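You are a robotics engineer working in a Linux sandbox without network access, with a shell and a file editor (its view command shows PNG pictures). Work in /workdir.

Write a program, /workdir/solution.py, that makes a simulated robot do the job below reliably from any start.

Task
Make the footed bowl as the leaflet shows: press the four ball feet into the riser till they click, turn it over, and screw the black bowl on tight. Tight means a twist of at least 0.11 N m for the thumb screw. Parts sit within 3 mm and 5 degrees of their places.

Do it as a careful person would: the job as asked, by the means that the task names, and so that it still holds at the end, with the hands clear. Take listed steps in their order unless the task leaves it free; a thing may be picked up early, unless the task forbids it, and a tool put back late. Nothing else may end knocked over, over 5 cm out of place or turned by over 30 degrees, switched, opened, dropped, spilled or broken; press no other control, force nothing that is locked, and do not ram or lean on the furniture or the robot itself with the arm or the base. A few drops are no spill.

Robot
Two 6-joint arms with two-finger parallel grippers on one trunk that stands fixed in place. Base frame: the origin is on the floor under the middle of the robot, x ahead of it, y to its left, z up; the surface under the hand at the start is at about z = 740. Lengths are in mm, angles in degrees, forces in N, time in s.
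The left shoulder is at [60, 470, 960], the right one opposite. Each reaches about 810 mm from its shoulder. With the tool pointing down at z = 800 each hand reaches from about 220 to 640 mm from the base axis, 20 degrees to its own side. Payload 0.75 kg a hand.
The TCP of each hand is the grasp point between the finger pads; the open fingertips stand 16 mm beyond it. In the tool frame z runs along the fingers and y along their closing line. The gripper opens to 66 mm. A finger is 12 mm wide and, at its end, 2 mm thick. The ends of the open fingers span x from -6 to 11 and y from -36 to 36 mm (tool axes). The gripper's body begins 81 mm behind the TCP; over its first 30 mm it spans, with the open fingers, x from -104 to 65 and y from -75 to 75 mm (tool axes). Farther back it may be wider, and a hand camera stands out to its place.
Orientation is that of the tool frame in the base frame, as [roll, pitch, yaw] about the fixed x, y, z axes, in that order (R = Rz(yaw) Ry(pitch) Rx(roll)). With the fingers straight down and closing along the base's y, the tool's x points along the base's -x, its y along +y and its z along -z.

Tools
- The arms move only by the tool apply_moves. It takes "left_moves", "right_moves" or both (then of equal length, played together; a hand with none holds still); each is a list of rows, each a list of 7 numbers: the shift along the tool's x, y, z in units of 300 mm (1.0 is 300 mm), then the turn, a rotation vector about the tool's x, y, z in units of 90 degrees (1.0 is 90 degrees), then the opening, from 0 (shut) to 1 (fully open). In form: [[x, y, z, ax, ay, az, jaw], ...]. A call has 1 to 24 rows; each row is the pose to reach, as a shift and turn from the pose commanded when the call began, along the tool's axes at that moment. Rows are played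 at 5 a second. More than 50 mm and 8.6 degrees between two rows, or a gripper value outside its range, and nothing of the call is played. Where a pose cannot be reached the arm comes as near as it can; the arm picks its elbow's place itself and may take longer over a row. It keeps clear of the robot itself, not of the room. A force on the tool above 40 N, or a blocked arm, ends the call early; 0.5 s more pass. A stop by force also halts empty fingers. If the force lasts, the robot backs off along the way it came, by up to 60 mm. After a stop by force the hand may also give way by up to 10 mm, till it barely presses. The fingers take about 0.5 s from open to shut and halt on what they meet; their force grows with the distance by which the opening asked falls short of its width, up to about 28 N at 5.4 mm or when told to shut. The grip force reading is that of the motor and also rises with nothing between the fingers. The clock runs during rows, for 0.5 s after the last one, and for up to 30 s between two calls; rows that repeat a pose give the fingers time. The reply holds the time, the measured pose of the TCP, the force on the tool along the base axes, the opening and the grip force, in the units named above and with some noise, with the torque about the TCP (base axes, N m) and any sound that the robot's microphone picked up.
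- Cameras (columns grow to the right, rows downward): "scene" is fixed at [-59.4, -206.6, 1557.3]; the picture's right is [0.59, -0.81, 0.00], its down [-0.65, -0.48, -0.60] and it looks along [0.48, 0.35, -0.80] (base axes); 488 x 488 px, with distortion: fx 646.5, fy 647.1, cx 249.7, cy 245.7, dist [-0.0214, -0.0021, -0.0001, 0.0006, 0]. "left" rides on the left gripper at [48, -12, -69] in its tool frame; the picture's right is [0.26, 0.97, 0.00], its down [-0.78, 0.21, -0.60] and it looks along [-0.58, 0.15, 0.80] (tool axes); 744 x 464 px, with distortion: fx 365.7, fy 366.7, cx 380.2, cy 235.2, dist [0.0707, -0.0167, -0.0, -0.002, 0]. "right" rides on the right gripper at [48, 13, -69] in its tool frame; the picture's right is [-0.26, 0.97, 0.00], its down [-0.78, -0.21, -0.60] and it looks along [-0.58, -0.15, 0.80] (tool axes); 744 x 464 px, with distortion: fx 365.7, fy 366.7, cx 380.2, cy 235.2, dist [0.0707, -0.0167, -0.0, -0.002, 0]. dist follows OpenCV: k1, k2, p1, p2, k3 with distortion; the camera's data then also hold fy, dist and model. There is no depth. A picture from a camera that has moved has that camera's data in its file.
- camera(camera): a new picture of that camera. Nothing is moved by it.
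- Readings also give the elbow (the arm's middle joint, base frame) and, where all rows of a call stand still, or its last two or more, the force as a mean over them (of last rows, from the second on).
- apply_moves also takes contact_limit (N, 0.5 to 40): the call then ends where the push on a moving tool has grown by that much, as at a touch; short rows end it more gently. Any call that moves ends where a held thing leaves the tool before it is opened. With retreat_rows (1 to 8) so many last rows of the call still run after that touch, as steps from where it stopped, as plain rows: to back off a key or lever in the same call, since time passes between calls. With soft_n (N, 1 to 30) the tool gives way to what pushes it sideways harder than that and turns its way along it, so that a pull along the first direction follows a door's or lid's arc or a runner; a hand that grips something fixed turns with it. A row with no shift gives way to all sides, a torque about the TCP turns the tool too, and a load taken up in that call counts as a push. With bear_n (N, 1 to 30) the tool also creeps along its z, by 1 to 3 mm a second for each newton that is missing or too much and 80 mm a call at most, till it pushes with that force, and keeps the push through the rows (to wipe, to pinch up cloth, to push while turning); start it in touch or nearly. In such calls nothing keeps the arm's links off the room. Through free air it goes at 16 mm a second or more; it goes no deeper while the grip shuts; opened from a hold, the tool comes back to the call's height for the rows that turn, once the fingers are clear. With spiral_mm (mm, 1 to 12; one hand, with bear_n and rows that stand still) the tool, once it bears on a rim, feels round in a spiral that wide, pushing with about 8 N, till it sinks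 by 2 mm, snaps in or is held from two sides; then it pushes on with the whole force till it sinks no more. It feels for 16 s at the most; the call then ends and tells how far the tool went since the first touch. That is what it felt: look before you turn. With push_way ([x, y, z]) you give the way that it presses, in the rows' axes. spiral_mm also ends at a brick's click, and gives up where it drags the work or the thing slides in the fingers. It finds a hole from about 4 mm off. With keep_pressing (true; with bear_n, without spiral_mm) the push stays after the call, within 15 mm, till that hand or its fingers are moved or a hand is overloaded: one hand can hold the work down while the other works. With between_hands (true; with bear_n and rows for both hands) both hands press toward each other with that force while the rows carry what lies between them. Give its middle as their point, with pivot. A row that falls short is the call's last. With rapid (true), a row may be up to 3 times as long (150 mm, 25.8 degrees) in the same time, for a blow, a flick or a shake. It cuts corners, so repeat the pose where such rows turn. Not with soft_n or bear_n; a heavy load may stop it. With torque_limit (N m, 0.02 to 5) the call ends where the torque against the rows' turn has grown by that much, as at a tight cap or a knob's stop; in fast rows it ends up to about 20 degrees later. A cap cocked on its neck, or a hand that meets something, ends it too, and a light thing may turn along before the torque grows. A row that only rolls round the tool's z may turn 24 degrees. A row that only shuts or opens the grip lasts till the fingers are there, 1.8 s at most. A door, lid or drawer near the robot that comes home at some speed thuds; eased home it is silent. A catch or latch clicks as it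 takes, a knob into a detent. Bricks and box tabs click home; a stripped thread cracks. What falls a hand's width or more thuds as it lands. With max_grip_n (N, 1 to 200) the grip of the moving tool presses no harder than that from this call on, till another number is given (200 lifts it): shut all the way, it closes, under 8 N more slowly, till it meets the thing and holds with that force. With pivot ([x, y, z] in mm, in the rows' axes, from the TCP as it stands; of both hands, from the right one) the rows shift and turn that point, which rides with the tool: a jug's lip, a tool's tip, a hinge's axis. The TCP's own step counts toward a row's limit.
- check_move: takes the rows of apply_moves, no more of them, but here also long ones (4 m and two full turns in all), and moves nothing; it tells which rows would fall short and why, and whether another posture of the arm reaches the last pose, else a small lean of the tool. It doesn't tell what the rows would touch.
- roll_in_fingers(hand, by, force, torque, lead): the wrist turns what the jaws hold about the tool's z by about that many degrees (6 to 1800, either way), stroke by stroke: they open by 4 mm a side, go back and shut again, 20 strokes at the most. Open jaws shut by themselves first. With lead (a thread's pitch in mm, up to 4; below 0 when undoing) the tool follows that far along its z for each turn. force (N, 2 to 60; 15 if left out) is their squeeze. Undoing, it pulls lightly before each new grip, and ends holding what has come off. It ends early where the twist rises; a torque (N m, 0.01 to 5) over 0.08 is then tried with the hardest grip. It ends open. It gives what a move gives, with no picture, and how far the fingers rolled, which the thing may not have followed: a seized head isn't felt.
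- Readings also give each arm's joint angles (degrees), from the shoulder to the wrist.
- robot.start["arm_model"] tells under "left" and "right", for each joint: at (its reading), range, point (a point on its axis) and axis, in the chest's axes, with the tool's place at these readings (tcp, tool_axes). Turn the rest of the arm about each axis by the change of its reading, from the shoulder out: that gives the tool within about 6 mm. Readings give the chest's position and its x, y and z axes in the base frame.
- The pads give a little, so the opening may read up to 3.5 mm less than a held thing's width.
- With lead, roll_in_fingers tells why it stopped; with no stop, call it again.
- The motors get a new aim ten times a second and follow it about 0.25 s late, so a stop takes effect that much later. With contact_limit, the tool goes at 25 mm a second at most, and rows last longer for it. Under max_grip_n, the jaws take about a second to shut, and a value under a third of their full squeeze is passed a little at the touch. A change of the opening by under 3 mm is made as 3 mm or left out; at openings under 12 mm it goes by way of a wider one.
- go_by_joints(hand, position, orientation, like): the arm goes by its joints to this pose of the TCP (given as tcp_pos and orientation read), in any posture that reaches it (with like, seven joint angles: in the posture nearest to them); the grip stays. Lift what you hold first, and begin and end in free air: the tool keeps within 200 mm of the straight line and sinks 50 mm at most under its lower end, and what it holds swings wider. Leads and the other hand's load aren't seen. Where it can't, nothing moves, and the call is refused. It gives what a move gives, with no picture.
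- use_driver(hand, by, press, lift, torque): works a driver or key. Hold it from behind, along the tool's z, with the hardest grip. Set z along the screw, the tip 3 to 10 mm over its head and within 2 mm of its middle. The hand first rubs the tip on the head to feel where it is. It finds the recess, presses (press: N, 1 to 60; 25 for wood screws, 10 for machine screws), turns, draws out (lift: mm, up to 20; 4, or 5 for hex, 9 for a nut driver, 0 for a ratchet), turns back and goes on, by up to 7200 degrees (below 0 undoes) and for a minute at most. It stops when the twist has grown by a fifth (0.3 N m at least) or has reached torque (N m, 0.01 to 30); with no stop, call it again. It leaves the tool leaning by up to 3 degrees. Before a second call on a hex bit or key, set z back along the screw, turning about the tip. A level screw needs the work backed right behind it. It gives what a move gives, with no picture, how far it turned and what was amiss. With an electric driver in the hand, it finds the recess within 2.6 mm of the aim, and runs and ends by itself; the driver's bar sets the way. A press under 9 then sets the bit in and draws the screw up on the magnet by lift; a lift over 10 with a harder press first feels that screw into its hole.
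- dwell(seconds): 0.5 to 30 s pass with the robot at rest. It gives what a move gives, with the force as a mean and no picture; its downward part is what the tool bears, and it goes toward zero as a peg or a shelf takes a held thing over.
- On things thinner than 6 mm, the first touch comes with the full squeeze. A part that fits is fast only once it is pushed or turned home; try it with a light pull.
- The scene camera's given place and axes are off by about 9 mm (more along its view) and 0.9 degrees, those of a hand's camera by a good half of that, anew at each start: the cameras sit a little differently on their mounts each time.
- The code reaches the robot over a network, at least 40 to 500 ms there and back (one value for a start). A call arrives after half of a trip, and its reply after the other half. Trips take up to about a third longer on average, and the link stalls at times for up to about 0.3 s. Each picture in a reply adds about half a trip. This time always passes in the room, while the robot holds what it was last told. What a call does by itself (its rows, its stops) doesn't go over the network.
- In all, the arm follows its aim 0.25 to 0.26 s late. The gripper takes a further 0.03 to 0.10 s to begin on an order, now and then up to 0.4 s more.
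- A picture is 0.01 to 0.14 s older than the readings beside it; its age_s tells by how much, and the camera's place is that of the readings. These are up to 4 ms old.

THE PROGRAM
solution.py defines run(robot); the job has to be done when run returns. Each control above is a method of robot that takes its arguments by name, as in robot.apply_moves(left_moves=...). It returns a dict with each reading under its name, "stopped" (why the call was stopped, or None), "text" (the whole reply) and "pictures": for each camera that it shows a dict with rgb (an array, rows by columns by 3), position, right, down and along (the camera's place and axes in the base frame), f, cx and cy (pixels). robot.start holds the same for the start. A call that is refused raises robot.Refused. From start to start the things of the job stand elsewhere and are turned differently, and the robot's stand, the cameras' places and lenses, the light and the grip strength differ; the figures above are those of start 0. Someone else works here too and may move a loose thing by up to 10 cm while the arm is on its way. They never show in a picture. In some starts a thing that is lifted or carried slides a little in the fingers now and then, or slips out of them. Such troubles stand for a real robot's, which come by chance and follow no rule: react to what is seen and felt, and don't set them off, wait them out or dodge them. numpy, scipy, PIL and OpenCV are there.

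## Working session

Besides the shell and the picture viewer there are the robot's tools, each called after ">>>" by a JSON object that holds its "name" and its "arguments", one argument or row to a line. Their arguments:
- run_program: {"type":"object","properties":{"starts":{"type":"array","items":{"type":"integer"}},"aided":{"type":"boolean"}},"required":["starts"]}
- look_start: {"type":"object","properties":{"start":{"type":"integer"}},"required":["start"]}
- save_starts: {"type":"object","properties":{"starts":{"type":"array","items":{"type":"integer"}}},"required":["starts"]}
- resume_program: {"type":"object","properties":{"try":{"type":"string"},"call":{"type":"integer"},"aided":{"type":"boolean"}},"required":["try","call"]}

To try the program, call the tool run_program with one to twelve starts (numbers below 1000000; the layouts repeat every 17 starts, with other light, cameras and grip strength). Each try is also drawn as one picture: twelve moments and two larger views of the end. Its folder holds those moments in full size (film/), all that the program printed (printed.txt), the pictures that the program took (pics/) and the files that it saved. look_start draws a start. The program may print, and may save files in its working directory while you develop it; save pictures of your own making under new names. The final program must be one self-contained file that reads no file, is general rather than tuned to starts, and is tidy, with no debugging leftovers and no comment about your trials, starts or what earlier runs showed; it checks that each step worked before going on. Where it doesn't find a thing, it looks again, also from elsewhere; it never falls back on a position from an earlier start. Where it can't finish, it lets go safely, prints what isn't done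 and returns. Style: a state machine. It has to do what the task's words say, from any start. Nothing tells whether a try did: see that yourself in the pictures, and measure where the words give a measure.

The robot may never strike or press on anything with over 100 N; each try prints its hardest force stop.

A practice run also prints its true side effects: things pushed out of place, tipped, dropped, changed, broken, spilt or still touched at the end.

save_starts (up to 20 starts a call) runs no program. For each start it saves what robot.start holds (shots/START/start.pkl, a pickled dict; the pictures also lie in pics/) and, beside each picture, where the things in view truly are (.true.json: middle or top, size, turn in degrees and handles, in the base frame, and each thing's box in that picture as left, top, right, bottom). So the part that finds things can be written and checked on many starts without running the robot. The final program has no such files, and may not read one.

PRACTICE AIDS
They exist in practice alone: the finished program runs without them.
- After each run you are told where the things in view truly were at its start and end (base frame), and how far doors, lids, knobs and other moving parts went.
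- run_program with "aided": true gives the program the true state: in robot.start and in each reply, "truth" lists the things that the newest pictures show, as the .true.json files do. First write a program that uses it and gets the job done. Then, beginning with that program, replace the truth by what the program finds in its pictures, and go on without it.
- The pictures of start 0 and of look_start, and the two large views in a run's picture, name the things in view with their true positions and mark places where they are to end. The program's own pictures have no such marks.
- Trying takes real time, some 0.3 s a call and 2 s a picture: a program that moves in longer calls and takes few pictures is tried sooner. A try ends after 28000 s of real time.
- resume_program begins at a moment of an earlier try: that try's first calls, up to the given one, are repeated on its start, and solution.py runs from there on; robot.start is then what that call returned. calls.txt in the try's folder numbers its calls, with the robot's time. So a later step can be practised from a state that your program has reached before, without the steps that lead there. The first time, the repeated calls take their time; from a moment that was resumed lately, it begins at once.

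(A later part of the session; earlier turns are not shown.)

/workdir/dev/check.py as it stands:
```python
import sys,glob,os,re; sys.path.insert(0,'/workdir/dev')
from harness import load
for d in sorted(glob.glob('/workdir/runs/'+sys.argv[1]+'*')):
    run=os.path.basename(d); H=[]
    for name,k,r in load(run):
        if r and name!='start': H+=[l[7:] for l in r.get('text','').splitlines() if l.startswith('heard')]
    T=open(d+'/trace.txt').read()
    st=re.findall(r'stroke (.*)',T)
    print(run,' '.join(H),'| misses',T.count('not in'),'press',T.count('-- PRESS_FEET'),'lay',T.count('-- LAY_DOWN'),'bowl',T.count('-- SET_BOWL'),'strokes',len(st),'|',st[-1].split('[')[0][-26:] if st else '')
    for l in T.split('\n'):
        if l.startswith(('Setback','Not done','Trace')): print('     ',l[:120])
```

>>> {"name": "run_program", "arguments": {
  "starts": [78,79,80,81,82,83,84,85,86,87]
}}

```text
start 78: the program ran to its end; ended at 943 s after 567 calls; force stops 0; side effects: none; picture: runs/050_start78/film.png
truly, at the start (base frame, mm): round riser middle [389.0, 159.0, 758.0], turned -94.0 degrees; black bowl middle [452.0, 317.0, 774.0], turned -36.0 degrees; ball foot middle [267.0, 57.0, 760.0], turned 157.0 degrees; ball foot middle [417.0, 17.0, 760.0], turned -59.0 degrees; ball foot middle [353.0, -38.0, 760.0], turned 152.0 degrees; ball foot middle [334.0, -140.0, 756.0], turned -43.0 degrees; thumb screw middle [425.0, -34.0, 770.0], turned -94.0 degrees; bowl project board middle [479.0, 153.0, 752.0], turned -94.0 degrees; bowl leaflet middle [652.0, 140.0, 882.0], turned -94.0 degrees; teal t-shirt middle [428.0, -339.0, 772.0], its own corners (two of the hem, then the upper outer ends) [[403.0, -366.0, 741.0], [413.0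, -307.0, 741.0], [398.0, -248.0, 741.0], [472.0, -383.0, 741.0]], the middle of its top edge [443.0, -315.0, 801.0], 19% lying open
truly, at the end (base frame, mm): round riser middle [295.0, 265.0, 781.0], turned -23.0 degrees; black bowl middle [295.0, 264.0, 812.0], turned -106.0 degrees; thumb screw middle [295.0, 265.0, 796.0], turned 153.0 degrees; teal t-shirt middle [428.0, -339.0, 772.0], its own corners (two of the hem, then the upper outer ends) [[403.0, -366.0, 741.0], [413.0, -307.0, 741.0], [398.0, -248.0, 741.0], [472.0, -383.0, 741.0]], the middle of its top edge [443.0, -315.0, 801.0], 19% lying open; beige diamond middle [385.0, -717.0, 748.0], turned -68.0 degrees; black diamond middle [460.0, -717.0, 757.0], turned -106.0 degrees; beige diamond middle [310.0, -717.0, 748.0], turned -94.0 degrees; bowl project board middle [479.0, 153.0, 752.0], turned -94.0 degrees
Done: the footed bowl is made.

start 79: the program ran to its end; ended at 1073 s after 646 calls; force stops 0; side effects: none; picture: runs/050_start79/film.png
truly, at the start (base frame, mm): round riser middle [430.0, 78.0, 758.0], turned -90.0 degrees; black bowl middle [447.0, 355.0, 772.0], turned 73.0 degrees; ball foot middle [314.0, -226.0, 751.0], turned -47.0 degrees; ball foot middle [324.0, -72.0, 760.0], turned -91.0 degrees; ball foot middle [553.0, -169.0, 760.0], turned -98.0 degrees; ball foot middle [486.0, -163.0, 760.0], turned -179.0 degrees; thumb screw middle [478.0, -112.0, 770.0], turned -90.0 degrees; bowl project board middle [520.0, 78.0, 752.0], turned -90.0 degrees; bowl leaflet middle [693.0, 77.0, 882.0], turned -90.0 degrees; teal t-shirt middle [478.0, -438.0, 772.0], its own corners (two of the hem, then the upper outer ends) [[453.0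, -466.0, 741.0], [464.0, -407.0, 741.0], [448.0, -348.0, 741.0], [523.0, -483.0, 741.0]], the middle of its top edge [493.0, -415.0, 801.0], 19% lying open
truly, at the end (base frame, mm): round riser middle [348.0, 118.0, 781.0], turned -75.0 degrees; black bowl middle [348.0, 118.0, 812.0], turned -90.0 degrees; ball foot middle [329.0, 85.0, 766.0], turned 9.0 degrees; thumb screw middle [348.0, 118.0, 796.0], turned -96.0 degrees; teal t-shirt middle [478.0, -438.0, 772.0], its own corners (two of the hem, then the upper outer ends) [[453.0, -466.0, 741.0], [464.0, -407.0, 741.0], [448.0, -348.0, 741.0], [523.0, -483.0, 741.0]], the middle of its top edge [493.0, -415.0, 801.0], 19% lying open
Done: the footed bowl is made.

start 80: the program ran to its end; ended at 932 s after 546 calls; force stops 0; side effects: none; picture: runs/050_start80/film.png
truly, at the start (base frame, mm): round riser middle [388.0, 123.0, 758.0], turned -91.0 degrees; black bowl middle [339.0, 330.0, 774.0], turned -164.0 degrees; ball foot middle [484.0, 90.0, 760.0], turned -78.0 degrees; ball foot middle [517.0, 13.0, 760.0], turned -137.0 degrees; ball foot middle [459.0, 237.0, 760.0], turned 74.0 degrees; ball foot middle [510.0, -101.0, 760.0], turned 38.0 degrees; thumb screw middle [433.0, -69.0, 770.0], turned -91.0 degrees; bowl project board middle [478.0, 120.0, 752.0], turned -91.0 degrees; bowl leaflet middle [651.0, 116.0, 882.0], turned -91.0 degrees; teal t-shirt middle [428.0, -389.0, 772.0], its own corners (two of the hem, then the upper outer ends) [[403.0, -416.0, 741.0], [413.0, -357.0, 741.0], [398.0, -298.0, 741.0], [472.0, -433.0, 741.0]], the middle of its top edge [443.0, -365.0, 801.0], 19% lying open
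truly, at the end (base frame, mm): round riser middle [302.0, 139.0, 781.0], turned -64.0 degrees; black bowl middle [301.0, 139.0, 812.0], turned 95.0 degrees; ball foot middle [266.0, 152.0, 766.0], turned 38.0 degrees; ball foot middle [314.0, 175.0, 766.0], turned 17.0 degrees; thumb screw middle [302.0, 139.0, 796.0], turned -156.0 degrees; teal t-shirt middle [428.0, -389.0, 772.0], its own corners (two of the hem, then the upper outer ends) [[403.0, -416.0, 741.0], [413.0, -357.0, 741.0], [398.0, -298.0, 741.0], [472.0, -433.0, 741.0]], the middle of its top edge [443.0, -365.0, 801.0], 19% lying open; beige diamond middle [385.0, -767.0, 748.0], turned -68.0 degrees; black diamond middle [460.0, -767.0, 757.0], turned -106.0 degrees; beige diamond middle [310.0, -767.0, 748.0], turned -94.0 degrees
Done: the footed bowl is made.

start 81: the program ran to its end; ended at 1036 s after 550 calls; force stops 0; side effects: none; picture: runs/050_start81/film.png
truly, at the start (base frame, mm): round riser middle [436.0, 24.0, 758.0], turned -89.0 degrees; black bowl middle [372.0, 179.0, 774.0], turned -177.0 degrees; ball foot middle [472.0, -255.0, 752.0], turned -43.0 degrees; ball foot middle [314.0, -30.0, 760.0], turned -156.0 degrees; ball foot middle [561.0, -89.0, 760.0], turned -91.0 degrees; ball foot middle [528.0, 27.0, 760.0], turned 114.0 degrees; thumb screw middle [490.0, -165.0, 770.0], turned -89.0 degrees; teal t-shirt middle [478.0, -439.0, 772.0], its own corners (two of the hem, then the upper outer ends) [[453.0, -466.0, 741.0], [463.0, -407.0, 741.0], [448.0, -348.0, 741.0], [522.0, -483.0, 741.0]], the middle of its top edge [493.0, -415.0, 801.0], 19% lying open; bowl project board middle [526.0, 26.0, 752.0], turned -89.0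 degrees
truly, at the end (base frame, mm): round riser middle [480.0, 30.0, 758.0], turned -44.0 degrees; black bowl middle [372.0, 179.0, 774.0], turned -177.0 degrees; ball foot middle [442.0, 29.0, 773.0], turned -108.0 degrees; ball foot middle [518.0, 31.0, 773.0], turned -153.0 degrees; ball foot middle [479.0, 68.0, 773.0], turned 133.0 degrees; ball foot middle [481.0, -8.0, 773.0], turned -135.0 degrees; thumb screw middle [490.0, -165.0, 770.0], turned -89.0 degrees; teal t-shirt middle [478.0, -439.0, 772.0], its own corners (two of the hem, then the upper outer ends) [[453.0, -466.0, 741.0], [463.0, -407.0, 741.0], [448.0, -348.0, 741.0], [522.0, -483.0, 741.0]], the middle of its top edge [493.0, -415.0, 801.0], 19% lying open
Setback in turn_over: no room to turn the riser over
Setback in turn_over: no room to turn the riser over
Setback in turn_over: no room to turn the riser over
Setback in turn_over: no room to turn the riser over
Setback in turn_over: no room to turn the riser over
Not done: the riser turned over, the bowl set on the riser, the screw tightened, the last check

start 82: the program ran to its end; ended at 1708 s after 950 calls; force stops 0; side effects: none; picture: runs/050_start82/film.png
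truly, at the start (base frame, mm): round riser middle [413.0, 269.0, 758.0], turned -91.0 degrees; black bowl middle [431.0, 497.0, 774.0], turned 131.0 degrees; ball foot middle [298.0, 182.0, 760.0], turned -86.0 degrees; ball foot middle [518.0, -129.0, 750.0], turned 98.0 degrees; ball foot middle [535.0, 23.0, 760.0], turned 6.0 degrees; ball foot middle [424.0, 130.0, 760.0], turned -72.0 degrees; thumb screw middle [461.0, 78.0, 770.0], turned -91.0 degrees; beige diamond middle [360.0, -717.0, 748.0], turned -94.0 degrees; beige diamond middle [435.0, -717.0, 748.0], turned -68.0 degrees; black diamond middle [510.0, -717.0, 757.0], turned -106.0 degrees; bowl project board middle [503.0, 268.0, 752.0], turned -91.0 degrees; bowl leaflet middle [677.0, 266.0, 882.0], turned -91.0 degrees; teal t-shirt middle [478.0, -339.0, 772.0], its own corners (two of the hem, then the upper outer ends) [[453.0, -366.0, 741.0], [463.0, -307.0, 741.0], [448.0, -248.0, 741.0], [522.0, -383.0, 741.0]], the middle of its top edge [493.0, -315.0, 801.0], 19% lying open
truly, at the end (base frame, mm): round riser middle [384.0, 261.0, 781.0], turned -45.0 degrees; black bowl middle [384.0, 261.0, 812.0], turned 28.0 degrees; thumb screw middle [384.0, 261.0, 796.0], turned -148.0 degrees; teal t-shirt middle [478.0, -339.0, 772.0], its own corners (two of the hem, then the upper outer ends) [[453.0, -366.0, 741.0], [463.0, -307.0, 741.0], [448.0, -248.0, 741.0], [522.0, -383.0, 741.0]], the middle of its top edge [493.0, -315.0, 801.0], 19% lying open; bowl project board middle [502.0, 268.0, 752.0], turned -91.0 degrees; beige diamond middle [360.0, -717.0, 748.0], turned -94.0 degrees; beige diamond middle [435.0, -717.0, 748.0], turned -68.0 degrees; black diamond middle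 [510.0, -717.0, 757.0], turned -106.0 degrees; bowl leaflet middle [676.0, 265.0, 882.0], turned -91.0 degrees
Setback in fit_foot: the foot has turned in the fingers
Setback in fit_foot: the foot has turned in the fingers
Setback in fit_foot: the foot has turned in the fingers
Done: the footed bowl is made.

start 83: the program ran to its end; ended at 1060 s after 613 calls; force stops 0; side effects: none; picture: runs/050_start83/film.png
truly, at the start (base frame, mm): round riser middle [423.0, 127.0, 758.0], turned -90.0 degrees; black bowl middle [427.0, 359.0, 774.0], turned 66.0 degrees; ball foot middle [555.0, -28.0, 760.0], turned -28.0 degrees; ball foot middle [538.0, 53.0, 760.0], turned -128.0 degrees; ball foot middle [304.0, -63.0, 760.0], turned -45.0 degrees; ball foot middle [424.0, -7.0, 760.0], turned -140.0 degrees; thumb screw middle [474.0, -62.0, 770.0], turned -90.0 degrees; bowl project board middle [513.0, 128.0, 752.0], turned -90.0 degrees; teal t-shirt middle [478.0, -339.0, 772.0], its own corners (two of the hem, then the upper outer ends) [[453.0, -366.0, 741.0], [463.0, -307.0, 741.0], [448.0, -248.0, 741.0], [522.0, -383.0, 741.0]], the middle of its top edge [493.0, -315.0, 801.0], 19% lying open; bowl leaflet middle [686.0, 129.0, 882.0], turned -90.0 degrees
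truly, at the end (base frame, mm): round riser middle [308.0, 119.0, 781.0], turned -28.0 degrees; black bowl middle [308.0, 119.0, 812.0], turned -4.0 degrees; ball foot middle [297.0, 155.0, 766.0], turned 153.0 degrees; thumb screw middle [308.0, 119.0, 796.0], turned -144.0 degrees; teal t-shirt middle [478.0, -339.0, 772.0], its own corners (two of the hem, then the upper outer ends) [[453.0, -366.0, 741.0], [463.0, -307.0, 741.0], [448.0, -248.0, 741.0], [522.0, -383.0, 741.0]], the middle of its top edge [493.0, -315.0, 801.0], 19% lying open; beige diamond middle [360.0, -717.0, 748.0], turned -94.0 degrees; beige diamond middle [435.0, -717.0, 748.0], turned -68.0 degrees; black diamond middle [510.0, -717.0, 757.0], turned -106.0 degrees
Setback in turn_over: stopped in row 16 (left hand): the held thing left the tool; the commanded pose is now the measured one
Setback in take_bowl: the bowl is not where it was
Done: the footed bowl is made.

start 84: the program ran to its end; ended at 1157 s after 615 calls; force stops 0; side effects: none; picture: runs/050_start84/film.png
truly, at the start (base frame, mm): round riser middle [394.0, 35.0, 758.0], turned -88.0 degrees; black bowl middle [440.0, 272.0, 774.0], turned 105.0 degrees; ball foot middle [293.0, 212.0, 760.0], turned 21.0 degrees; ball foot middle [255.0, -324.0, 751.0], turned -21.0 degrees; ball foot middle [537.0, -35.0, 760.0], turned -32.0 degrees; ball foot middle [410.0, -126.0, 760.0], turned -72.0 degrees; thumb screw middle [450.0, -153.0, 770.0], turned -88.0 degrees; bowl project board middle [484.0, 38.0, 752.0], turned -88.0 degrees
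truly, at the end (base frame, mm): round riser middle [279.0, 78.0, 781.0], turned -19.0 degrees; black bowl middle [280.0, 78.0, 812.0], turned 50.0 degrees; ball foot middle [296.0, 44.0, 766.0], turned 155.0 degrees; ball foot middle [245.0, 62.0, 766.0], turned 8.0 degrees; thumb screw middle [279.0, 78.0, 796.0], turned -64.0 degrees; teal t-shirt middle [428.0, -488.0, 772.0], its own corners (two of the hem, then the upper outer ends) [[403.0, -516.0, 741.0], [414.0, -457.0, 741.0], [398.0, -398.0, 741.0], [473.0, -533.0, 741.0]], the middle of its top edge [443.0, -465.0, 801.0], 19% lying open
Done: the footed bowl is made.

start 85: the program ran to its end; ended at 877 s after 545 calls; force stops 0; side effects: none; picture: runs/050_start85/film.png
truly, at the start (base frame, mm): round riser middle [387.0, 65.0, 758.0], turned -89.0 degrees; black bowl middle [400.0, 348.0, 771.0], turned -84.0 degrees; ball foot middle [505.0, 110.0, 760.0], turned -142.0 degrees; ball foot middle [493.0, 44.0, 759.0], turned 54.0 degrees; ball foot middle [304.0, 17.0, 760.0], turned 138.0 degrees; ball foot middle [277.0, 77.0, 760.0], turned 179.0 degrees; thumb screw middle [439.0, -125.0, 770.0], turned -89.0 degrees; bowl project board middle [477.0, 66.0, 752.0], turned -89.0 degrees; bowl leaflet middle [651.0, 68.0, 882.0], turned -89.0 degrees
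truly, at the end (base frame, mm): black bowl middle [322.0, 82.0, 812.0], turned 140.0 degrees; thumb screw middle [322.0, 83.0, 796.0], turned -68.0 degrees; teal t-shirt middle [428.0, -488.0, 772.0], its own corners (two of the hem, then the upper outer ends) [[403.0, -516.0, 741.0], [414.0, -457.0, 741.0], [398.0, -398.0, 741.0], [473.0, -533.0, 741.0]], the middle of its top edge [443.0, -465.0, 801.0], 19% lying open
Done: the footed bowl is made.

start 86: the program ran to its end; ended at 1149 s after 727 calls; force stops 0; side effects: none; picture: runs/050_start86/film.png
truly, at the start (base frame, mm): round riser middle [457.0, 190.0, 758.0], turned -90.0 degrees; black bowl middle [479.0, 468.0, 772.0], turned -17.0 degrees; ball foot middle [539.0, 182.0, 760.0], turned -164.0 degrees; ball foot middle [431.0, 43.0, 760.0], turned -115.0 degrees; ball foot middle [456.0, 286.0, 760.0], turned 149.0 degrees; ball foot middle [349.0, -51.0, 760.0], turned -139.0 degrees; thumb screw middle [505.0, 0.0, 770.0], turned -90.0 degrees; bowl project board middle [547.0, 190.0, 752.0], turned -90.0 degrees; bowl leaflet middle [720.0, 188.0, 882.0], turned -90.0 degrees
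truly, at the end (base frame, mm): round riser middle [432.0, 192.0, 781.0], turned -53.0 degrees; black bowl middle [432.0, 191.0, 812.0], turned -120.0 degrees; thumb screw middle [432.0, 192.0, 796.0], turned -101.0 degrees; teal t-shirt middle [478.0, -338.0, 772.0], its own corners (two of the hem, then the upper outer ends) [[453.0, -366.0, 741.0], [464.0, -307.0, 741.0], [448.0, -248.0, 741.0], [523.0, -383.0, 741.0]], the middle of its top edge [493.0, -315.0, 801.0], 19% lying open; beige diamond middle [360.0, -717.0, 748.0], turned -94.0 degrees; beige diamond middle [435.0, -717.0, 748.0], turned -68.0 degrees; black diamond middle [510.0, -717.0, 757.0], turned -106.0 degrees; bowl project board middle [547.0, 190.0, 752.0], turned -90.0 degrees
Setback in take_screw: the screw was not seen
Done: the footed bowl is made.

start 87: the program ran to its end; ended at 1135 s after 674 calls; force stops 0; side effects: none; picture: runs/050_start87/film.png
truly, at the start (base frame, mm): round riser middle [477.0, 79.0, 758.0], turned -94.0 degrees; black bowl middle [487.0, 355.0, 772.0], turned 174.0 degrees; ball foot middle [579.0, -247.0, 750.0], turned 144.0 degrees; ball foot middle [332.0, -126.0, 760.0], turned 179.0 degrees; ball foot middle [524.0, 163.0, 760.0], turned 6.0 degrees; ball foot middle [420.0, -249.0, 750.0], turned 102.0 degrees; thumb screw middle [514.0, -114.0, 770.0], turned -94.0 degrees; bowl project board middle [567.0, 73.0, 752.0], turned -94.0 degrees; teal t-shirt middle [528.0, -489.0, 772.0], its own corners (two of the hem, then the upper outer ends) [[503.0, -516.0, 741.0], [513.0, -457.0, 741.0], [498.0, -398.0, 741.0], [572.0, -533.0, 741.0]], the middle of its top edge [543.0, -465.0, 801.0], 19% lying open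; bowl leaflet middle [740.0, 61.0, 882.0], turned -94.0 degrees
truly, at the end (base frame, mm): round riser middle [354.0, 103.0, 781.0], turned -1.0 degrees; black bowl middle [353.0, 104.0, 812.0], turned 40.0 degrees; ball foot middle [327.0, 131.0, 766.0], turned -57.0 degrees; ball foot middle [381.0, 129.0, 766.0], turned -125.0 degrees; thumb screw middle [354.0, 103.0, 796.0], turned -78.0 degrees; teal t-shirt middle [528.0, -489.0, 772.0], its own corners (two of the hem, then the upper outer ends) [[503.0, -516.0, 741.0], [513.0, -457.0, 741.0], [498.0, -398.0, 741.0], [572.0, -533.0, 741.0]], the middle of its top edge [543.0, -465.0, 801.0], 19% lying open
Setback in fit_foot: the foot has turned in the fingers
Done: the footed bowl is made.
```

```bash
cd /workdir && python3 dev/check.py 050; tail -30 runs/050_start81/trace.txt | cut -c1-200; ls runs/050_start81 | head -50
```

```text
050_start78 snap snap snap snap | misses 0 press 0 lay 5 bowl 1 strokes 9 | idle 0.038 0.20 0.19 0.20 
050_start79 snap snap snap snap | misses 5 press 0 lay 4 bowl 1 strokes 9 | idle 0.053 0.21 0.19 0.20 
050_start80 snap snap snap snap | misses 0 press 1 lay 2 bowl 1 strokes 9 | idle 0.028 0.25 0.24 0.22 
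050_start81 snap snap snap snap | misses 2 press 0 lay 4 bowl 0 strokes 0 | 
      Setback in check_top: the riser does not stand on its feet
      Setback in turn_over: no room to turn the riser over
      Setback in turn_over: no room to turn the riser over
      Setback in turn_over: no room to turn the riser over
      Setback in turn_over: no room to turn the riser over
      Setback in turn_over: no room to turn the riser over
      Setback in turn_over: no room to turn the riser over
      Setback in turn_over: no room to turn the riser over
      Not done: the riser turned over, the bowl set on the riser, the screw tightened, the last check
050_start82 snap snap snap snap | misses 12 press 1 lay 3 bowl 1 strokes 9 | 60.0 idle 0.036 0.29 0.22 
      Setback in fit_foot: the foot has turned in the fingers
      Setback in fit_foot: the foot has turned in the fingers
      Setback in fit_foot: the foot has turned in the fingers
050_start83 snap snap snap snap | misses 0 press 0 lay 2 bowl 1 strokes 9 | 60.0 idle 0.022 0.38 0.35 
      Setback in turn_over: stopped in row 16 (left hand): the held thing left the tool; the commanded pose is now the measure
      Setback in take_bowl: the bowl is not where it was
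050_start84 snap snap snap snap | misses 0 press 0 lay 5 bowl 1 strokes 9 | 60.0 idle 0.045 0.25 0.28 
050_start85 snap snap snap snap | misses 2 press 0 lay 2 bowl 1 strokes 9 | idle 0.057 0.22 0.20 0.26 
050_start86 snap snap snap snap | misses 6 press 1 lay 3 bowl 1 strokes 9 | 60.0 idle 0.036 0.27 0.28 
      Setback in take_screw: the screw was not seen
050_start87 snap snap snap snap | misses 2 press 0 lay 4 bowl 1 strokes 9 | 60.0 idle 0.035 0.22 0.30 
      Setback in fit_foot: the foot has turned in the fingers
riser [475.  15. 767.] 0.8996736779395077
gold [ 479.6 -177.2  780. ]
-- CHECK_RISER #497 t910
riser [474.6  17.4 767. ] 0.0 [ True  True  True  True] True []
-- TURN_OVER #500 t925
Setback in turn_over: no room to turn the riser over
-- RECOVER #500 t925
-- SURVEY #500 t925
left 6 views 6 on grid 4 unseen 0 26
right 4 views 4 on grid 4 unseen 0 20
bowl [375. 165. 799.] 0.9856492655144797
riser [475.  15. 767.] 0.8680620183961258
gold [ 476.2 -178.3  780. ]
-- CHECK_RISER #521 t963
riser [474.6  17.2 767. ] 0.0 [ True  True  True  True] True []
-- TURN_OVER #524 t975
Setback in turn_over: no room to turn the riser over
-- RECOVER #524 t975
-- SURVEY #524 t975
left 6 views 6 on grid 4 unseen 0 39
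right 4 views 4 on grid 4 unseen 1 28
bowl [365. 165. 799.] 1.0
riser [475.  15. 767.] 0.9198871219047793
gold [ 478.1 -180.   780. ]
-- CHECK_RISER #546 t1018
riser [474.3  17.2 767. ] 0.0 [ True  True  True  True] True []
-- TURN_OVER #549 t1030
Setback in turn_over: no room to turn the riser over
Not done: the riser turned over, the bowl set on the riser, the screw tightened, the last check
peak 311 MB
000_SURVEY.state
042_CHECK_RISER.state
045_TAKE_FOOT.state
059_LAY_DOWN.state
064_TAKE_FOOT.state
081_FIT_FOOT.state
104_CHECK_RISER.state
107_TAKE_FOOT.state
122_LAY_DOWN.state
127_TAKE_FOOT.state
144_FIT_FOOT.state
168_CHECK_RISER.state
171_TAKE_FOOT.state
188_LAY_DOWN.state
193_TAKE_FOOT.state
211_FIT_FOOT.state
275_CHECK_RISER.state
280_TAKE_FOOT.state
296_LAY_DOWN.state
304_TAKE_FOOT.state
322_FIT_FOOT.state
350_CHECK_RISER.state
353_TURN_OVER.state
367_CHECK_TOP.state
370_RECOVER.state
370_SURVEY.state
392_CHECK_RISER.state
396_RECOVER.state
396_SURVEY.state
396_TURN_OVER.state
420_CHECK_RISER.state
424_RECOVER.state
424_SURVEY.state
424_TURN_OVER.state
445_CHECK_RISER.state
448_RECOVER.state
448_SURVEY.state
448_TURN_OVER.state
470_CHECK_RISER.state
473_RECOVER.state
473_SURVEY.state
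473_TURN_OVER.state
497_CHECK_RISER.state
500_RECOVER.state
500_SURVEY.state
500_TURN_OVER.state
521_CHECK_RISER.state
524_RECOVER.state
524_SURVEY.state
524_TURN_OVER.state
```

```bash
cd /workdir && cat parts/60_job.py | sed -n 1,620p
```

```text
# ------------------------------------------------------------------- the job

BALL_GRIP = np.array([4.0, 0.0, 9.0])           # where a ball sits between the fingers
WALL_GRIP = np.array([4.0, 0.0, 7.0])           # where the fingers hold the bowl's wall
WALL_SPOT, WALL_SLOPE = np.array([65.0, 0.0, -9.0]), 13.0       # that spot from the rim's middle; the wall's slope
BOWL_DROOP = rot_x(4.0)                         # how the held bowl hangs by its weight
HEAD_GRIP = np.array([3.0, 0.0, 7.0])           # where the middle of the screw's head sits
TWIST_GRIP = np.array([0.5, 0.0, 5.5])          # the same, on the wrist's axis, for turning it
BALL_PRESS = np.array([3.8, 0.0, 28.1])         # where a ball lies under the shut fingertips
PAST_BOWL = unit([-0.42, -0.40, 1.02])          # the way in which the camera sees past a held bowl
SIGHT_GAP = np.array([13.0, 0.0, 16.0])         # the camera sees best past this point between the fingertips
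LEVEL_GRIPS = [(tool_axes(heading, lean, roll), lean) for heading in range(0, 360, 15)
               for lean in (0, 12, 24, 36, 45) for roll in (0, 180) if lean or not roll]
FIRST_LOOKS = [(380, 130, 1000, 0, -10), (300, 100, 990, -10, -12), (400, 200, 960, -80, 10),
               (450, 150, 990, 0, 0), (400, 150, 960, 70, 0), (330, 60, 940, -45, 15)]

# The held ball's way while the riser is tipped over its rim, and the open fingers' way out from under it:
# distance ahead of the riser's new place, height over the mat, lean of the hand.
TIP_ONTO_RIM = [(64, 120, 55), (62, 97, 57)]
TIP_OVER = [(46, 91, 58), (28, 84, 59)]
TIP_DOWN = [(5, 76, 60), (-28, 50, 65)]
SLIP_OUT = [(-62, 30, 60), (-82, 36, 56), (-100, 80, 45)]
STROKE = 270.0
TIGHT_TWIST = 0.165             # N m over the wrist's own friction; leaves a margin over the 0.11 asked for
RISER_PARTS = ["riser"] + [("fitted", k) for k in range(4)]


class State(Enum):
    SURVEY = auto()
    CHECK_RISER = auto()
    TAKE_FOOT = auto()
    LAY_DOWN = auto()
    FIT_FOOT = auto()
    PRESS_FEET = auto()
    TURN_OVER = auto()
    CHECK_TOP = auto()
    TAKE_BOWL = auto()
    SET_BOWL = auto()
    CHECK_BOWL = auto()
    TAKE_SCREW = auto()
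    STAND_SCREW = auto()
    SET_SCREW = auto()
    TIGHTEN = auto()
    FINISH = auto()
    RECOVER = auto()
    DONE = auto()


@dataclass
class Hold:
    """What a hand holds: its middle and its pointing way in the tool's frame, and how it was taken."""
    arm: Arm
    name: str
    centre: np.ndarray
    way: np.ndarray
    width: float = 0.0
    home: np.ndarray = None

    @property
    def load(self):
        """Balls (x, y, z, radius) that bound the thing."""
        if self.name == "bowl":
            balls = turned_points(self.centre, -self.way, [(52, 14), (24, 36)], 10)
            return np.c_[balls, np.full(len(balls), 16)]
        return np.array([[*self.centre, HEAD_R], [*(self.tip - 4 * self.way), PIN_R]])

    @property
    def tip(self):
        """The middle of the end that goes into its place."""
        return self.centre + {"screw": SCREW_H - HEAD_H / 2, "bowl": BOWL_H}.get(self.name, PIN_END) * self.way

    def upright(self, step):
        """Choices of the tool's axes with which the thing points straight down."""
        return [(rot_z(heading) @ swing(self.way, -UP), 0) for heading in range(0, 360, step)]


class Job:
    """The state machine: each state is the method of its name, and returns the next state."""

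    def __init__(self, robot):
        readings = dict(robot.start)
        self.robot, self.room = robot, Room()
        self.left, self.right = Arm(robot, "left", readings), Arm(robot, "right", readings)
        self.parked = set()
        self.held = None
        self.surveys = self.setbacks = self.retakes = 0
        self.feet, self.mishaps, self.laid = [], [], []
        self.riser, self.heading, self.filled = None, 0.0, np.zeros(4, bool)
        self.clicked, self.holder = [], None
        self.tipped = self.turned = self.bowl_on = self.screw_in = self.tight = False
        self.insert_offset = np.zeros(3)

    # ---- moving and looking

    def travel(self, arm, goal, pace=40.0, **hand):
        """Bring an arm to a posture through free air, with the other arm out of the way."""
        self.park(self.right if arm is self.left else self.left)
        self.parked.discard(arm.side)
        self.move(arm, goal, pace, **hand)

    def move(self, arm, goal, pace, **hand):
        if self.held and self.held.arm is arm:
            hand["load"] = self.held.load
        path = free_path(self.room, arm, arm.q, goal, **hand)
        if path is None:
            raise Setback("no free way for the %s arm" % arm.side)
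        arm.journey(path, pace)

    def park(self, arm):
        if arm.side not in self.parked:
            self.move(arm, self.lookout(arm, 380, 470, 1040, 0, 0), 40.0)
            self.parked.add(arm.side)

    @staticmethod
    def lookout(arm, x, y, z, heading, lean):
        """The posture for a pose given as the left arm's, mirrored for the right one, or None."""
        s = -HANDED[arm.side]
        options = postures(arm.side, np.array([x, s * y, z], float), tool_axes(s * heading, lean))
        return min((q for q in options if strain(q) < 2), key=lambda q: abs(q[3]), default=None)

    def look_at(self, arm, point, distance, unlike=None):
        """A picture of a place from that far off; if an earlier one is given, from another side."""
        sight = unit(SIGHT_GAP - arm.cal.mount)
        choices = [(axes, angle_between(axes @ sight, -UP) / 40 + lean / 60
                    + 8 * self.room.hides(point - distance * axes @ sight, point))
                   for axes, lean in LEVEL_GRIPS if lean < 40]
        if unlike:
            choices = [(axes, cost + max(35 - angle_between(axes @ sight, point - unlike.pos), 0) / 5)
                       for axes, cost in choices]
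        reach = best_reach(self.room, arm, point, arm.cal.mount + distance * sight, choices,
                           margin=20, opening=FULL_OPEN)
        if reach is None:
            raise Setback("no place to look from")
        arm.opening = FULL_OPEN
        self.travel(arm, reach.standoff, opening=FULL_OPEN)
        view = arm.look()
        self.room.take_in(view)
        self.notice_bowl(view)
        return view

    def look_twice(self, place, distance, arm=None):
        """Two pictures of a place from different sides."""
        arm = arm or self.arm_for(place)
        first = self.look_at(arm, place, distance)
        return [first, self.look_at(arm, place, distance, unlike=first)]

    def arm_for(self, place):
        return self.left if span(place, SHOULDER["left"]) < max(span(place, SHOULDER["right"]), 620) else self.right

    def notice_bowl(self, view):
        """Keep track of the bowl, in case it has been moved."""
        if "bowl" in self.room.things:
            old = self.room.things["bowl"][0]
            places = level_grid(old, 120, 8.0)
            rim, score = find_bowl([view], places[self.room.to_leaflet(places) > 40])
            if score > 0.45 and span(rim, old) > 20:
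                print("bowl moved", old, rim, score)  #dev
                self.note_bowl(rim)

    def note_bowl(self, rim):
        tilted = self.room.inside_mat(rim) < 25
        self.room.things["bowl"] = (rim, BOWL_R + 5, rim[2] + (20 if tilted else 2))
        self.room.clear_round(rim, BOWL_R + 10)

    def note_riser(self, top):
        self.riser = top
        self.room.clear_round(top, RISER_R + 6)
        self.room.things["riser"] = (top, RISER_R, top[2])
        for k, socket in enumerate(socket_places(top, self.heading)):
            self.room.things.pop(("fitted", k), None)
            if self.filled[k] and not self.turned:
                self.room.things["fitted", k] = (socket, BALL_R, socket[2] + SEATED + BALL_R)

    def note_feet(self, feet):
        self.feet = feet
        for k in range(12):
            self.room.things.pop(("foot", k), None)
        for k, centre in enumerate(feet[:12]):
            self.room.things["foot", k] = (centre, BALL_R + 1, centre[2] + BALL_R)

    def note_screw(self, middle, height=HEAD_R):
        self.room.things["screw"] = (middle, HEAD_R + 2, middle[2] + height)

    # ---- finding everything

    def survey(self):
        """Look over the whole table with both hands, place everything on it, and see how far the job is."""
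        room, views = self.room, []
        wanted = np.full(room.SHAPE, 2.0)
        self.surveys += 1
        for arm in (self.left, self.right):
            own = self.sweep(arm, wanted)
            if not arm.cal.settled:
                self.settle(arm, own)
            views += own
            room.map_out(views)
            arm.cal.border = room.mat_middle - room.MAT_WIDTH / 2 - 60
        places = room.cells[::2, ::2].reshape(-1, 3)
        places = places[room.within_work(places)]
        heights = [MAT_Z + BOWL_H, BOWL_ON_RISER][:1 + self.turned]
        rim, score = max((find_bowl(views, places[::2] + (z - MAT_Z) * UP) for z in heights), key=lambda o: o[1])
        print("bowl", rim, score)  #dev
        self.bowl_on = bool(score > 0.4 and rim[2] > STANDING_TOP + HEAD_R)
        if score > 0.4:
            self.note_bowl(rim)
        if self.bowl_on:
            top = at_height(rim, STANDING_TOP)
        else:
            places, heights = places[room.inside_mat(places) > 20], [MAT_Z + RISER_H, STANDING_TOP][:1 + self.tipped]
            top, score = max((find_riser(views, places + (z - MAT_Z) * UP) for z in heights), key=lambda o: o[1])
            print("riser", top, score)  #dev
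            if score < 0.4:
                raise Setback("the riser was not seen")
        self.turned = bool(top[2] > MAT_Z + RISER_H + SEATED)
        self.note_riser(top)
        gold = gold_things(views, room, [at_height(top, SCREW_SET - HEAD_H / 2)] if self.screw_in else [])
        gold = [p for p in gold if span(p, top) > RISER_R + 5]
        print("gold", *gold)  #dev
        self.sort_gold(gold)
        return State.CHECK_BOWL if self.bowl_on else State.CHECK_TOP if self.turned else State.CHECK_RISER

    def sort_gold(self, gold):
        """Tell the loose feet from the screw, which is where it was or else is found by a close look."""
        def feet():
            return [p for p in gold if "screw" not in self.room.things or span(p, self.room.things["screw"][0]) > 25]

        self.note_feet(feet())
        if len(self.feet) == len(gold) and not self.screw_in:
            for place in sorted(gold, key=lambda p: -p[2]):
                if self.sight_screw(place):
                    break
            self.note_feet(feet())

    def sweep(self, arm, wanted):
        """Pictures from above, each chosen to show the most of what is still wanted on the arm's side."""
        arm.opening, views = FULL_OPEN, []
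        if arm.cal.settled:
            arm.cal.loosen()
        else:
            arm.cal = Calibration(arm.side, arm.cal.mount, arm.cal.aim)
            for q in self.first_looks(arm):
                self.travel(arm, q)
                views.append(arm.look())
        cells, wanted = self.room.cells[::8, ::8], wanted[::8, ::8]
        work = self.room.within_work(cells - [60, 0, 0] * np.array(not self.left.cal.settled))
        work &= (span(cells, SHOULDER[arm.side]) < 640) & (cells[..., 0] > 220) & (np.abs(cells[..., 1]) < 440)
        for view in views:
            wanted -= arm.would_show(view.q, cells)
        options = [(q, arm.would_show(q, cells)) for q in self.lookouts(arm)]

        def worth(option):
            q, seen = option
            novel = min([length(arm.cal.camera(q)[0] - view.pos) / 60 for view in views] + [1])
            return np.sum(np.maximum(wanted, 0) ** 2 * work * seen) * novel / (1 + np.abs(q - arm.q).max() / 500)

        while len(views) < 12 and worth(best := max(options, key=worth)) > 20:
            self.travel(arm, best[0])
            views.append(arm.look())
            wanted -= best[1]
        print(arm.side, len(views), "views", sum(v.on_grid for v in views), "on grid", arm.cal.finger_fits, "unseen", np.sum((wanted > 1) * work), np.sum((wanted > 0) * work))  #dev
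        return views

    def lookouts(self, arm):
        """Postures well above the table, other ones at each survey."""
        slip = 27 * ((self.surveys - 1) % 3)
        options = [self.lookout(arm, x + slip, y + slip, 990, heading, lean) for x in (270, 350, 430)
                   for y in range(-70, 480, 90) for heading in range(-90, 91, 45) for lean in (-15, 0, 15)]
        return [q for q in options if q is not None and self.room.gap(arm, q) > 40]

    def first_looks(self, arm):
        """Varied postures that show the mat's grid; the right arm goes by what the left one has seen."""
        if arm is self.left:
            slip = 25 * ((self.surveys - 1) % 3)
            options = [self.lookout(arm, x, y + slip, *rest) for x, y, *rest in FIRST_LOOKS]
            return [q for q in options if q is not None]
        frame = slice(arm.cal.HEADING, arm.cal.ORIGIN.stop)
        arm.cal.x[frame], arm.cal.border = self.left.cal.x[frame], self.left.cal.border
        cells = self.room.cells[::8, ::8]
        bare = self.room.bare[::8, ::8] & (self.room.inside_mat(cells) > 0)
        options = [(np.sum(arm.would_show(q, cells) * bare / length(cells - arm.cal.camera(q)[0]) ** 3), q)
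                   for q in self.lookouts(arm)]
        chosen = []
        for _ in range(6):
            chosen.append(max(options, key=lambda o: o[0] * min([length(o[1] - q) for q in chosen] + [60]))[1])
        return chosen[:1] + sorted(chosen[1:], key=lambda q: q[5])

    def settle(self, arm, views):
        """Fix an arm's frame to the mat's grid, the right arm's to the same square as the left's."""
        for view in views:
            arm.place(view)
        if sum(view.on_grid for view in views) < 3:
            raise Setback("the mat's grid was not made out")
        for view in views:
            view.pos, view.axes = arm.cal.camera(view.q)
        offset = self.room.offset_of(views) if arm is self.right else np.zeros(2)
        if offset is None:
            raise Setback("the two hands' pictures were not matched")
        arm.cal.x[arm.cal.ORIGIN] -= offset
        arm.cal.settled = True
        for view in views:
            arm.place(view)

    # ---- the feet

    def check_riser(self):
        """Measure the riser and see which of its sockets are filled."""
        view = self.look_at(self.left, self.riser, 225)
        top = fit_riser(view, self.riser)
        if top is None:
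            raise Setback("the riser is not where it was")
        bore = fit_hole(view, top, BORE_R)
        top = top if bore is None else bore
        heading = socket_heading(view, top)
        if heading is None:
            raise Setback("the riser's sockets were not made out")
        if self.left.popped:
            self.clicked, self.left.popped = [], False
        sockets = socket_places(top, heading)
        strays = [ball for ball in balls_on(view, top)
< truncated lines 321-354 >
...ant in (-8, 8)]
        options = [(arm, best_reach(self.room, arm, centre, BALL_GRIP, choices, back=55, opening=40, skip=skip))
                   for arm in (self.left, self.right)]
        options = [(arm, reach) for arm, reach in options if reach]
        if not options:
            raise Setback("a %s lies where no hand can take it" % name)
        return min(options, key=lambda o: o[1].cost + 0.7 * (o[0] is not self.fitter(name)))

    def pick_up(self, name, key, centre, way, sight):
        """Lift a lying foot or screw, sighting it anew on the way in; true if it is held so that it can be put in."""
        self.room.clear_round(centre, BALL_R + 4)
        self.room.clear_round(centre + 17 * way, PIN_R + 8)
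        reach = self.fitting_grasp(name, centre, way, [key]) if centre[2] > MAT_Z + BALL_R - 1 else None
        fitting = reach is not None
        arm, reach = (self.fitter(name), reach) if fitting else self.carrying_grasp(name, centre, way, [key])
        print(name, centre, "tilt %.0f heading %.0f" % (angle_between(way, -UP), bearing(way)), arm.side, "fit" if fitting else "carry", "lean %.0f gap %.1f cost %.1f" % (angle_between(reach.axes[:, 2], -UP), reach.gap, reach.cost))  #dev
        arm.opening = 40
        self.travel(arm, reach.standoff, opening=40)
        centre = sight(arm.look(), centre)
        arm.glide(centre - reach.axes @ (BALL_GRIP + [0, 0, 18]), reach.axes, 12)
        centre = sight(arm.look(), centre)
        self.close_in(arm, reach.axes, BALL_GRIP, centre)
        self.grasp(Hold(arm, name, BALL_GRIP, way @ arm.pose()[1]), 20, 27.5)
        view = arm.look()
        with suppress(Setback):
            self.held.centre = (sight(view, centre) - view.tool[0]) @ view.tool[1]
        print("   held at", self.held.centre, arm.width)  #dev
        arm.shift(50 * UP)
        return fitting

    @staticmethod
    def sight_foot(view, guess, slack=18.0):
        """The middle of the foot that a picture shows near a place, at that place's height."""
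        spots = [view.on_level(pixel, guess[2]) for pixel, _ in gold_spots(view)]
        for spot in sorted((p for p in spots if span(p, guess) < slack), key=lambda p: span(p, guess))[:1] + [guess]:
            if (centre := fit_ball(view, spot)) is not None:
                return view.on_level(view.project(centre), guess[2])
        raise Setback("a foot is not where it was")

    def take_foot(self):
        """Pick up the next loose foot, to fit it if it lies well and else to lay it anew."""
        if not self.feet:
            raise Setback("no loose foot was seen")
        index = min(range(len(self.feet)), key=lambda k: span(self.feet[k], SHOULDER["left"])
                    + 500 * sum(span(self.feet[k], place) < 20 for place in self.mishaps))
        guess = self.feet[index]
        self.mishaps.append(guess)
        sights = []
        for view in self.look_twice(guess, 165):
            guess = self.sight_foot(view, guess, 35.0)
            sights.append((view, guess))
        centre = meet(sights)
        raised = centre[2] - BALL_R - self.room.floor(centre)
        print("   raised %.1f" % raised)  #dev
        if abs(raised) > 13:
            raise Setback("a golden thing is no foot")
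        centre[2] -= raised * (abs(raised) < 3)
        way = find_resting_pin([(view, view.on_level(view.project(p), centre[2])) for view, p in sights])
        self.room.things["foot", index] = (centre, BALL_R + 1, centre[2] + BALL_R)
        fitting = self.pick_up("foot", ("foot", index), centre, way, self.sight_foot)
        self.mishaps.pop()
        self.note_feet(self.feet[:index] + self.feet[index + 1:])
        return State.FIT_FOOT if fitting and self.measure_pin(self.held.arm.look()) else State.LAY_DOWN

    def grasp(self, hold, least, most):
        hold.arm.shut_on(hold.name, least, most)
        self.held, hold.width, hold.home = hold, hold.arm.width, hold.arm.q

    def close_in(self, arm, axes, point, target):
        """Bring a point of the tool exactly to a place near by."""
        arm.glide(target - axes @ point, axes, 8)
        goal = arm.goal
        for _ in range(2):
            miss = target - arm.where(point)
            if length(miss) < 1.2:
                break
            tcp, now = arm.pose()
            goal = goal + 0.8 * (arm.line_to((tcp + miss, now))[-1] - arm.q)
            arm.step(goal)

    def measure_pin(self, view, pale=True):
        """See how the held foot's pin points; true if it can be fitted so."""
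        held = self.held
        tcp, axes = view.tool
        seen = fit_ball(view, tcp + axes @ held.centre)
        if seen is None:
            return False
        ways = np.array([axes @ rot_x(side) @ rot_y(lean) @ UP
                         for lean in range(15, 75, 3) for side in range(-21, 22, 3)])
        way, score = find_pin([(view, seen)], ways, pale, None if pale else axes @ held.way)
        held.centre = (view.pos + unit(seen - view.pos) * length(tcp + axes @ held.centre - view.pos) - tcp) @ axes
        if score > 0.5:
            held.way = way @ axes
        print("   in hand", held.centre, (seen - tcp) @ axes, "alpha %.1f side %.1f score %.1f" % (angle_between(held.way, UP), np.degrees(np.arcsin(held.way[1])), score))  #dev
        return score > 0.5 and angle_between(held.way, UP) < 61 and abs(held.way[1]) < 0.2

    def laying_choices(self, heading):
        """Choices of the tool's axes with which the held thing points along a heading, best nearly at rest."""
        pin = self.held.way
        side = unit(np.cross(pin, np.cross([0, 1.0, 0], pin)))
        in_hand = np.array([np.cross(side, pin), side, pin])
        choices = [(tool_axes(heading, tilt, roll + half) @ in_hand, (tilt - 74) / 12 + abs(roll) / 50)
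                   for tilt in (74, 84, 96, 110, 125) for roll in (-25, 0, 25) for half in (0, 180)]
        return [(axes, cost + lean / 60) for axes, cost in choices if (lean := angle_between(axes[:, 2], -UP)) < 47]

    def lay_down(self):
        """Lay the held foot or screw on a free part of the mat, if possible so that it can be taken for putting in."""
        room, held = self.room, self.held
        arm, here, shoulder = held.arm, held.arm.where(held.centre), SHOULDER[self.fitter(held.name).side]
        spots = room.cells[::12, ::12].reshape(-1, 3) + (BALL_R if held.name == "foot" else HEAD_R) * UP
        spots = spots[(room.inside_mat(spots) > 25) & (room.to_things(spots - 25 * UP) > 42) & room.within_work(spots)]
        costs = (span(spots, here) / 300 + np.maximum(span(spots, shoulder) - 530, 0) / 40
                 + np.maximum(span(spots, SHOULDER[arm.side]) - 560, 0) / 50
                 + np.maximum(90 - room.inside_mat(spots), 0) / 50
                 + sum(1.0 * (span(spots, place) < 40) for place in self.laid))
        best = None
        for cost, spot in sorted(zip(costs, spots), key=lambda o: o[0])[:40]:
            if best and cost > best[0] - 1:
                break
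            headings = np.arange(0, 360, 15)
            grasps = [self.fitting_grasp(held.name, spot, rot_z(heading) @ rot_y(100) @ UP) for heading in headings]
            prices = ndimage.maximum_filter1d([grasp.cost / 3 if grasp else 6.0 for grasp in grasps], 3, mode="wrap")
            choices = [(axes, extra + price) for heading, price in zip(headings, prices)
                       for axes, extra in self.laying_choices(heading)]
            reach = best_reach(room, arm, spot, held.centre, choices, rise=45, opening=38)
            if reach and (not best or cost + reach.cost < best[0]):
                best = cost + reach.cost, spot, reach
        if best is None:
            raise Setback("no free place to lay a %s down" % held.name)
        _, spot, reach = best
        print("   lay at", spot, "cost %.1f lean %.0f tilt %.0f heading %.0f" % (best[0], angle_between(reach.axes[:, 2], -UP), angle_between(reach.axes @ held.way, -UP), bearing(reach.axes @ held.way)))  #dev
        self.travel(arm, reach.standoff, 25.0)
        self.notice_bowl(arm.look())
        self.close_in(arm, reach.axes, held.centre, spot + 0.5 * UP)
        self.let_go(38)
        self.laid.append(spot)
        if held.name == "screw":
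            self.note_screw(spot)
            return State.TAKE_SCREW
        self.note_feet(self.feet + [spot])
        return State.TAKE_FOOT

    def let_go(self, opening):
        """Open the holding hand and draw it back along its fingers."""
        arm, self.held = self.held.arm, None
        arm.grip(opening, 3)
        arm.back_off(45, [-arm.pose()[1][:, 2], UP])

    def fit_foot(self):
        """Set the held foot's pin into an empty socket and press it till it clicks."""
        room, held = self.room, self.held
        arm, options = held.arm, []
        for socket in socket_places(self.riser, self.heading)[~self.filled]:
            reach = best_reach(room, arm, socket + SEATED * UP, held.centre, held.upright(10),
                               rise=25, back=35, opening=32, skip=["riser"])
            if reach:
                options.append((reach.cost - span(socket, SHOULDER[arm.side]) / 20, socket, reach))
        if not options:
            raise Setback("no socket can be reached with this foot")
        _, socket, reach = min(options, key=lambda o: o[0])
        self.travel(arm, reach.standoff, 25.0)
        view = arm.look()
        if view.inside(view.project(socket), 35):
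            socket = find_hole(view, socket, SOCKET_R, 8.0)
        print("   socket", socket, "gap %.1f cost %.1f" % (reach.gap, reach.cost))  #dev
        if socket is None:
            raise Setback("the socket is not where it was")
        arm.clicked = False
        tip, socket = self.feel_into(socket, reach.axes, 6.2, lambda view, guess: find_hole(view, guess, SOCKET_R, 8.0),
                                     SOCKET_BEYOND)
        self.press_home(arm, tip.goal_for(at_height(socket, tip.place()[2] - 1)), held.centre)
        if arm.clicked:
            self.clicked.append(socket)
        self.let_go(34)
        self.laid = []
        return State.CHECK_RISER

    def feel_into(self, mouth, axes, depth, locate, beyond=0.0):
        """Aim the held foot or screw at a hole by pictures and feel its tip in; gives the tip and the hole's place."""
        held = self.held
        arm, first_way = held.arm, held.way
        for attempt in range(8):
            arm.glide(mouth + 14.5 * UP - axes @ held.tip, axes, 6)
            view = arm.look()
            seen = locate(view, mouth)
            print("   hole", seen)  #dev
            mouth = mouth if seen is None else seen
            if held.name == "foot":
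                sound = self.measure_pin(view, pale=False) and angle_between(held.way, first_way) < 15 or attempt == 0
            else:
                self.measure_screw(view)
                sound = True
            if not sound or abs(held.way[1]) > 0.3:
                raise Setback("the %s has turned in the fingers" % held.name)
            axes = swing(axes @ held.way, -UP) @ axes
            arm.glide(mouth + 9 * UP - axes @ held.tip, axes, 6)
            tip = Feeler(arm, axes, held.tip)
            away = bearing(mouth - view.pos)
            offset = beyond * level(away) + 0.6 * np.sqrt(attempt) * level(away + 137.5 * (attempt - 1))
            if tip.feel_in(mouth + offset, depth):
                return tip, mouth
            arm.shift(10 * UP, 6)
        raise Setback("the %s did not find its hole" % held.name)

    @staticmethod
    def press_home(arm, goal, point):
        """Press down harder and harder till a click is heard, and ease off without rising."""
        for push in range(6, 61, 3):
            if arm.clicked or arm.reading("wrist_force")[2] > 33 or arm.lead() > 56:
                break
            arm.step(goal, push, point)
        print("   pushed", push, arm.clicked, arm.reading("wrist_force"), arm.where(point))  #dev
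        arm.step(arm.q)

    def press_feet(self):
        """Press with the fingertips on the feet that were not heard to click."""
        arm = self.left
        for k in np.flatnonzero(self.filled):
            socket = socket_places(self.riser, self.heading)[k]
            if self.has_clicked(socket):
                continue
            choices = [(axes, lean / 10) for axes, lean in LEVEL_GRIPS if lean < 30]
            ball = socket + SEATED * UP
            reach = best_reach(self.room, arm, ball, BALL_PRESS, choices, rise=30, opening=0, skip=[("fitted", k)])
            if reach is None:
                raise Setback("a foot cannot be reached to press it")
            arm.opening = 0
            self.travel(arm, reach.standoff, opening=0)
            self.close_in(arm, reach.axes, BALL_PRESS, ball + 4 * UP)
            self.close_in(arm, reach.axes, BALL_PRESS, ball + UP)
            arm.clicked = False
            self.press_home(arm, arm.goal, BALL_PRESS)
            self.clicked.append(socket)
            arm.shift(30 * UP)
        self.clicked = list(socket_places(self.riser, self.heading)[self.filled])
        return State.CHECK_RISER

    # ---- turning the riser over

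    @staticmethod
    def ball_poses(place, heading, keys):
        """Tool poses that hold a ball at (distance ahead, height, lean) keys."""
        return [(at_height(place, MAT_Z + height) + ahead * level(heading) - tool_axes(heading, lean) @ BALL_GRIP,
                 tool_axes(heading, lean)) for ahead, height, lean in keys]

    def landings(self):
        """Free places for the turned riser with their costs, the best first: both hands are to work there."""
        room = self.room
        spots = level_grid(at_height(self.riser, MAT_Z + 5), 180, 20.0)
        space = room.to_things(spots - 60 * UP, RISER_PARTS)
        costs = (span(spots, self.riser) / 150 + np.maximum(span(spots, SHOULDER["left"]) - 490, 0) / 25
                 + np.maximum(95 - space, 0) / 15 + np.maximum(115 - room.to_leaflet(spots), 0) / 15)
        if "screw" in room.things and span(room.things["screw"][0], SHOULDER["left"]) > 640:
            costs += np.maximum(span(spots, SHOULDER["right"]) - 630, 0) / 20
        free = (space > RISER_R + 12) & (room.inside_mat(spots) > RISER_R + 20)
        return sorted(zip(costs[free], spots[free]), key=lambda o: o[0])

    def tipping_ways(self, arm, place):
        """The (cost, heading, first posture) of the ways in which an arm can tip the riser onto a place."""
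        room, ways = self.room, []
        for heading in range(-180, 180, 15):
            track = place + np.outer([30, 75], level(heading))
            space = room.to_things(track - 15 * UP, RISER_PARTS)
            if space[0] < RISER_R + 5 or space[1] < 35 or room.inside_mat(track[1]) < 25:
                continue
            poses = self.ball_poses(place, heading, TIP_ONTO_RIM + TIP_OVER + TIP_DOWN + SLIP_OUT)
            lowest = [q for q in arm.cal.postures(*poses[-3]) if room.gap(arm, q, 34, RISER_PARTS) > 2]
```

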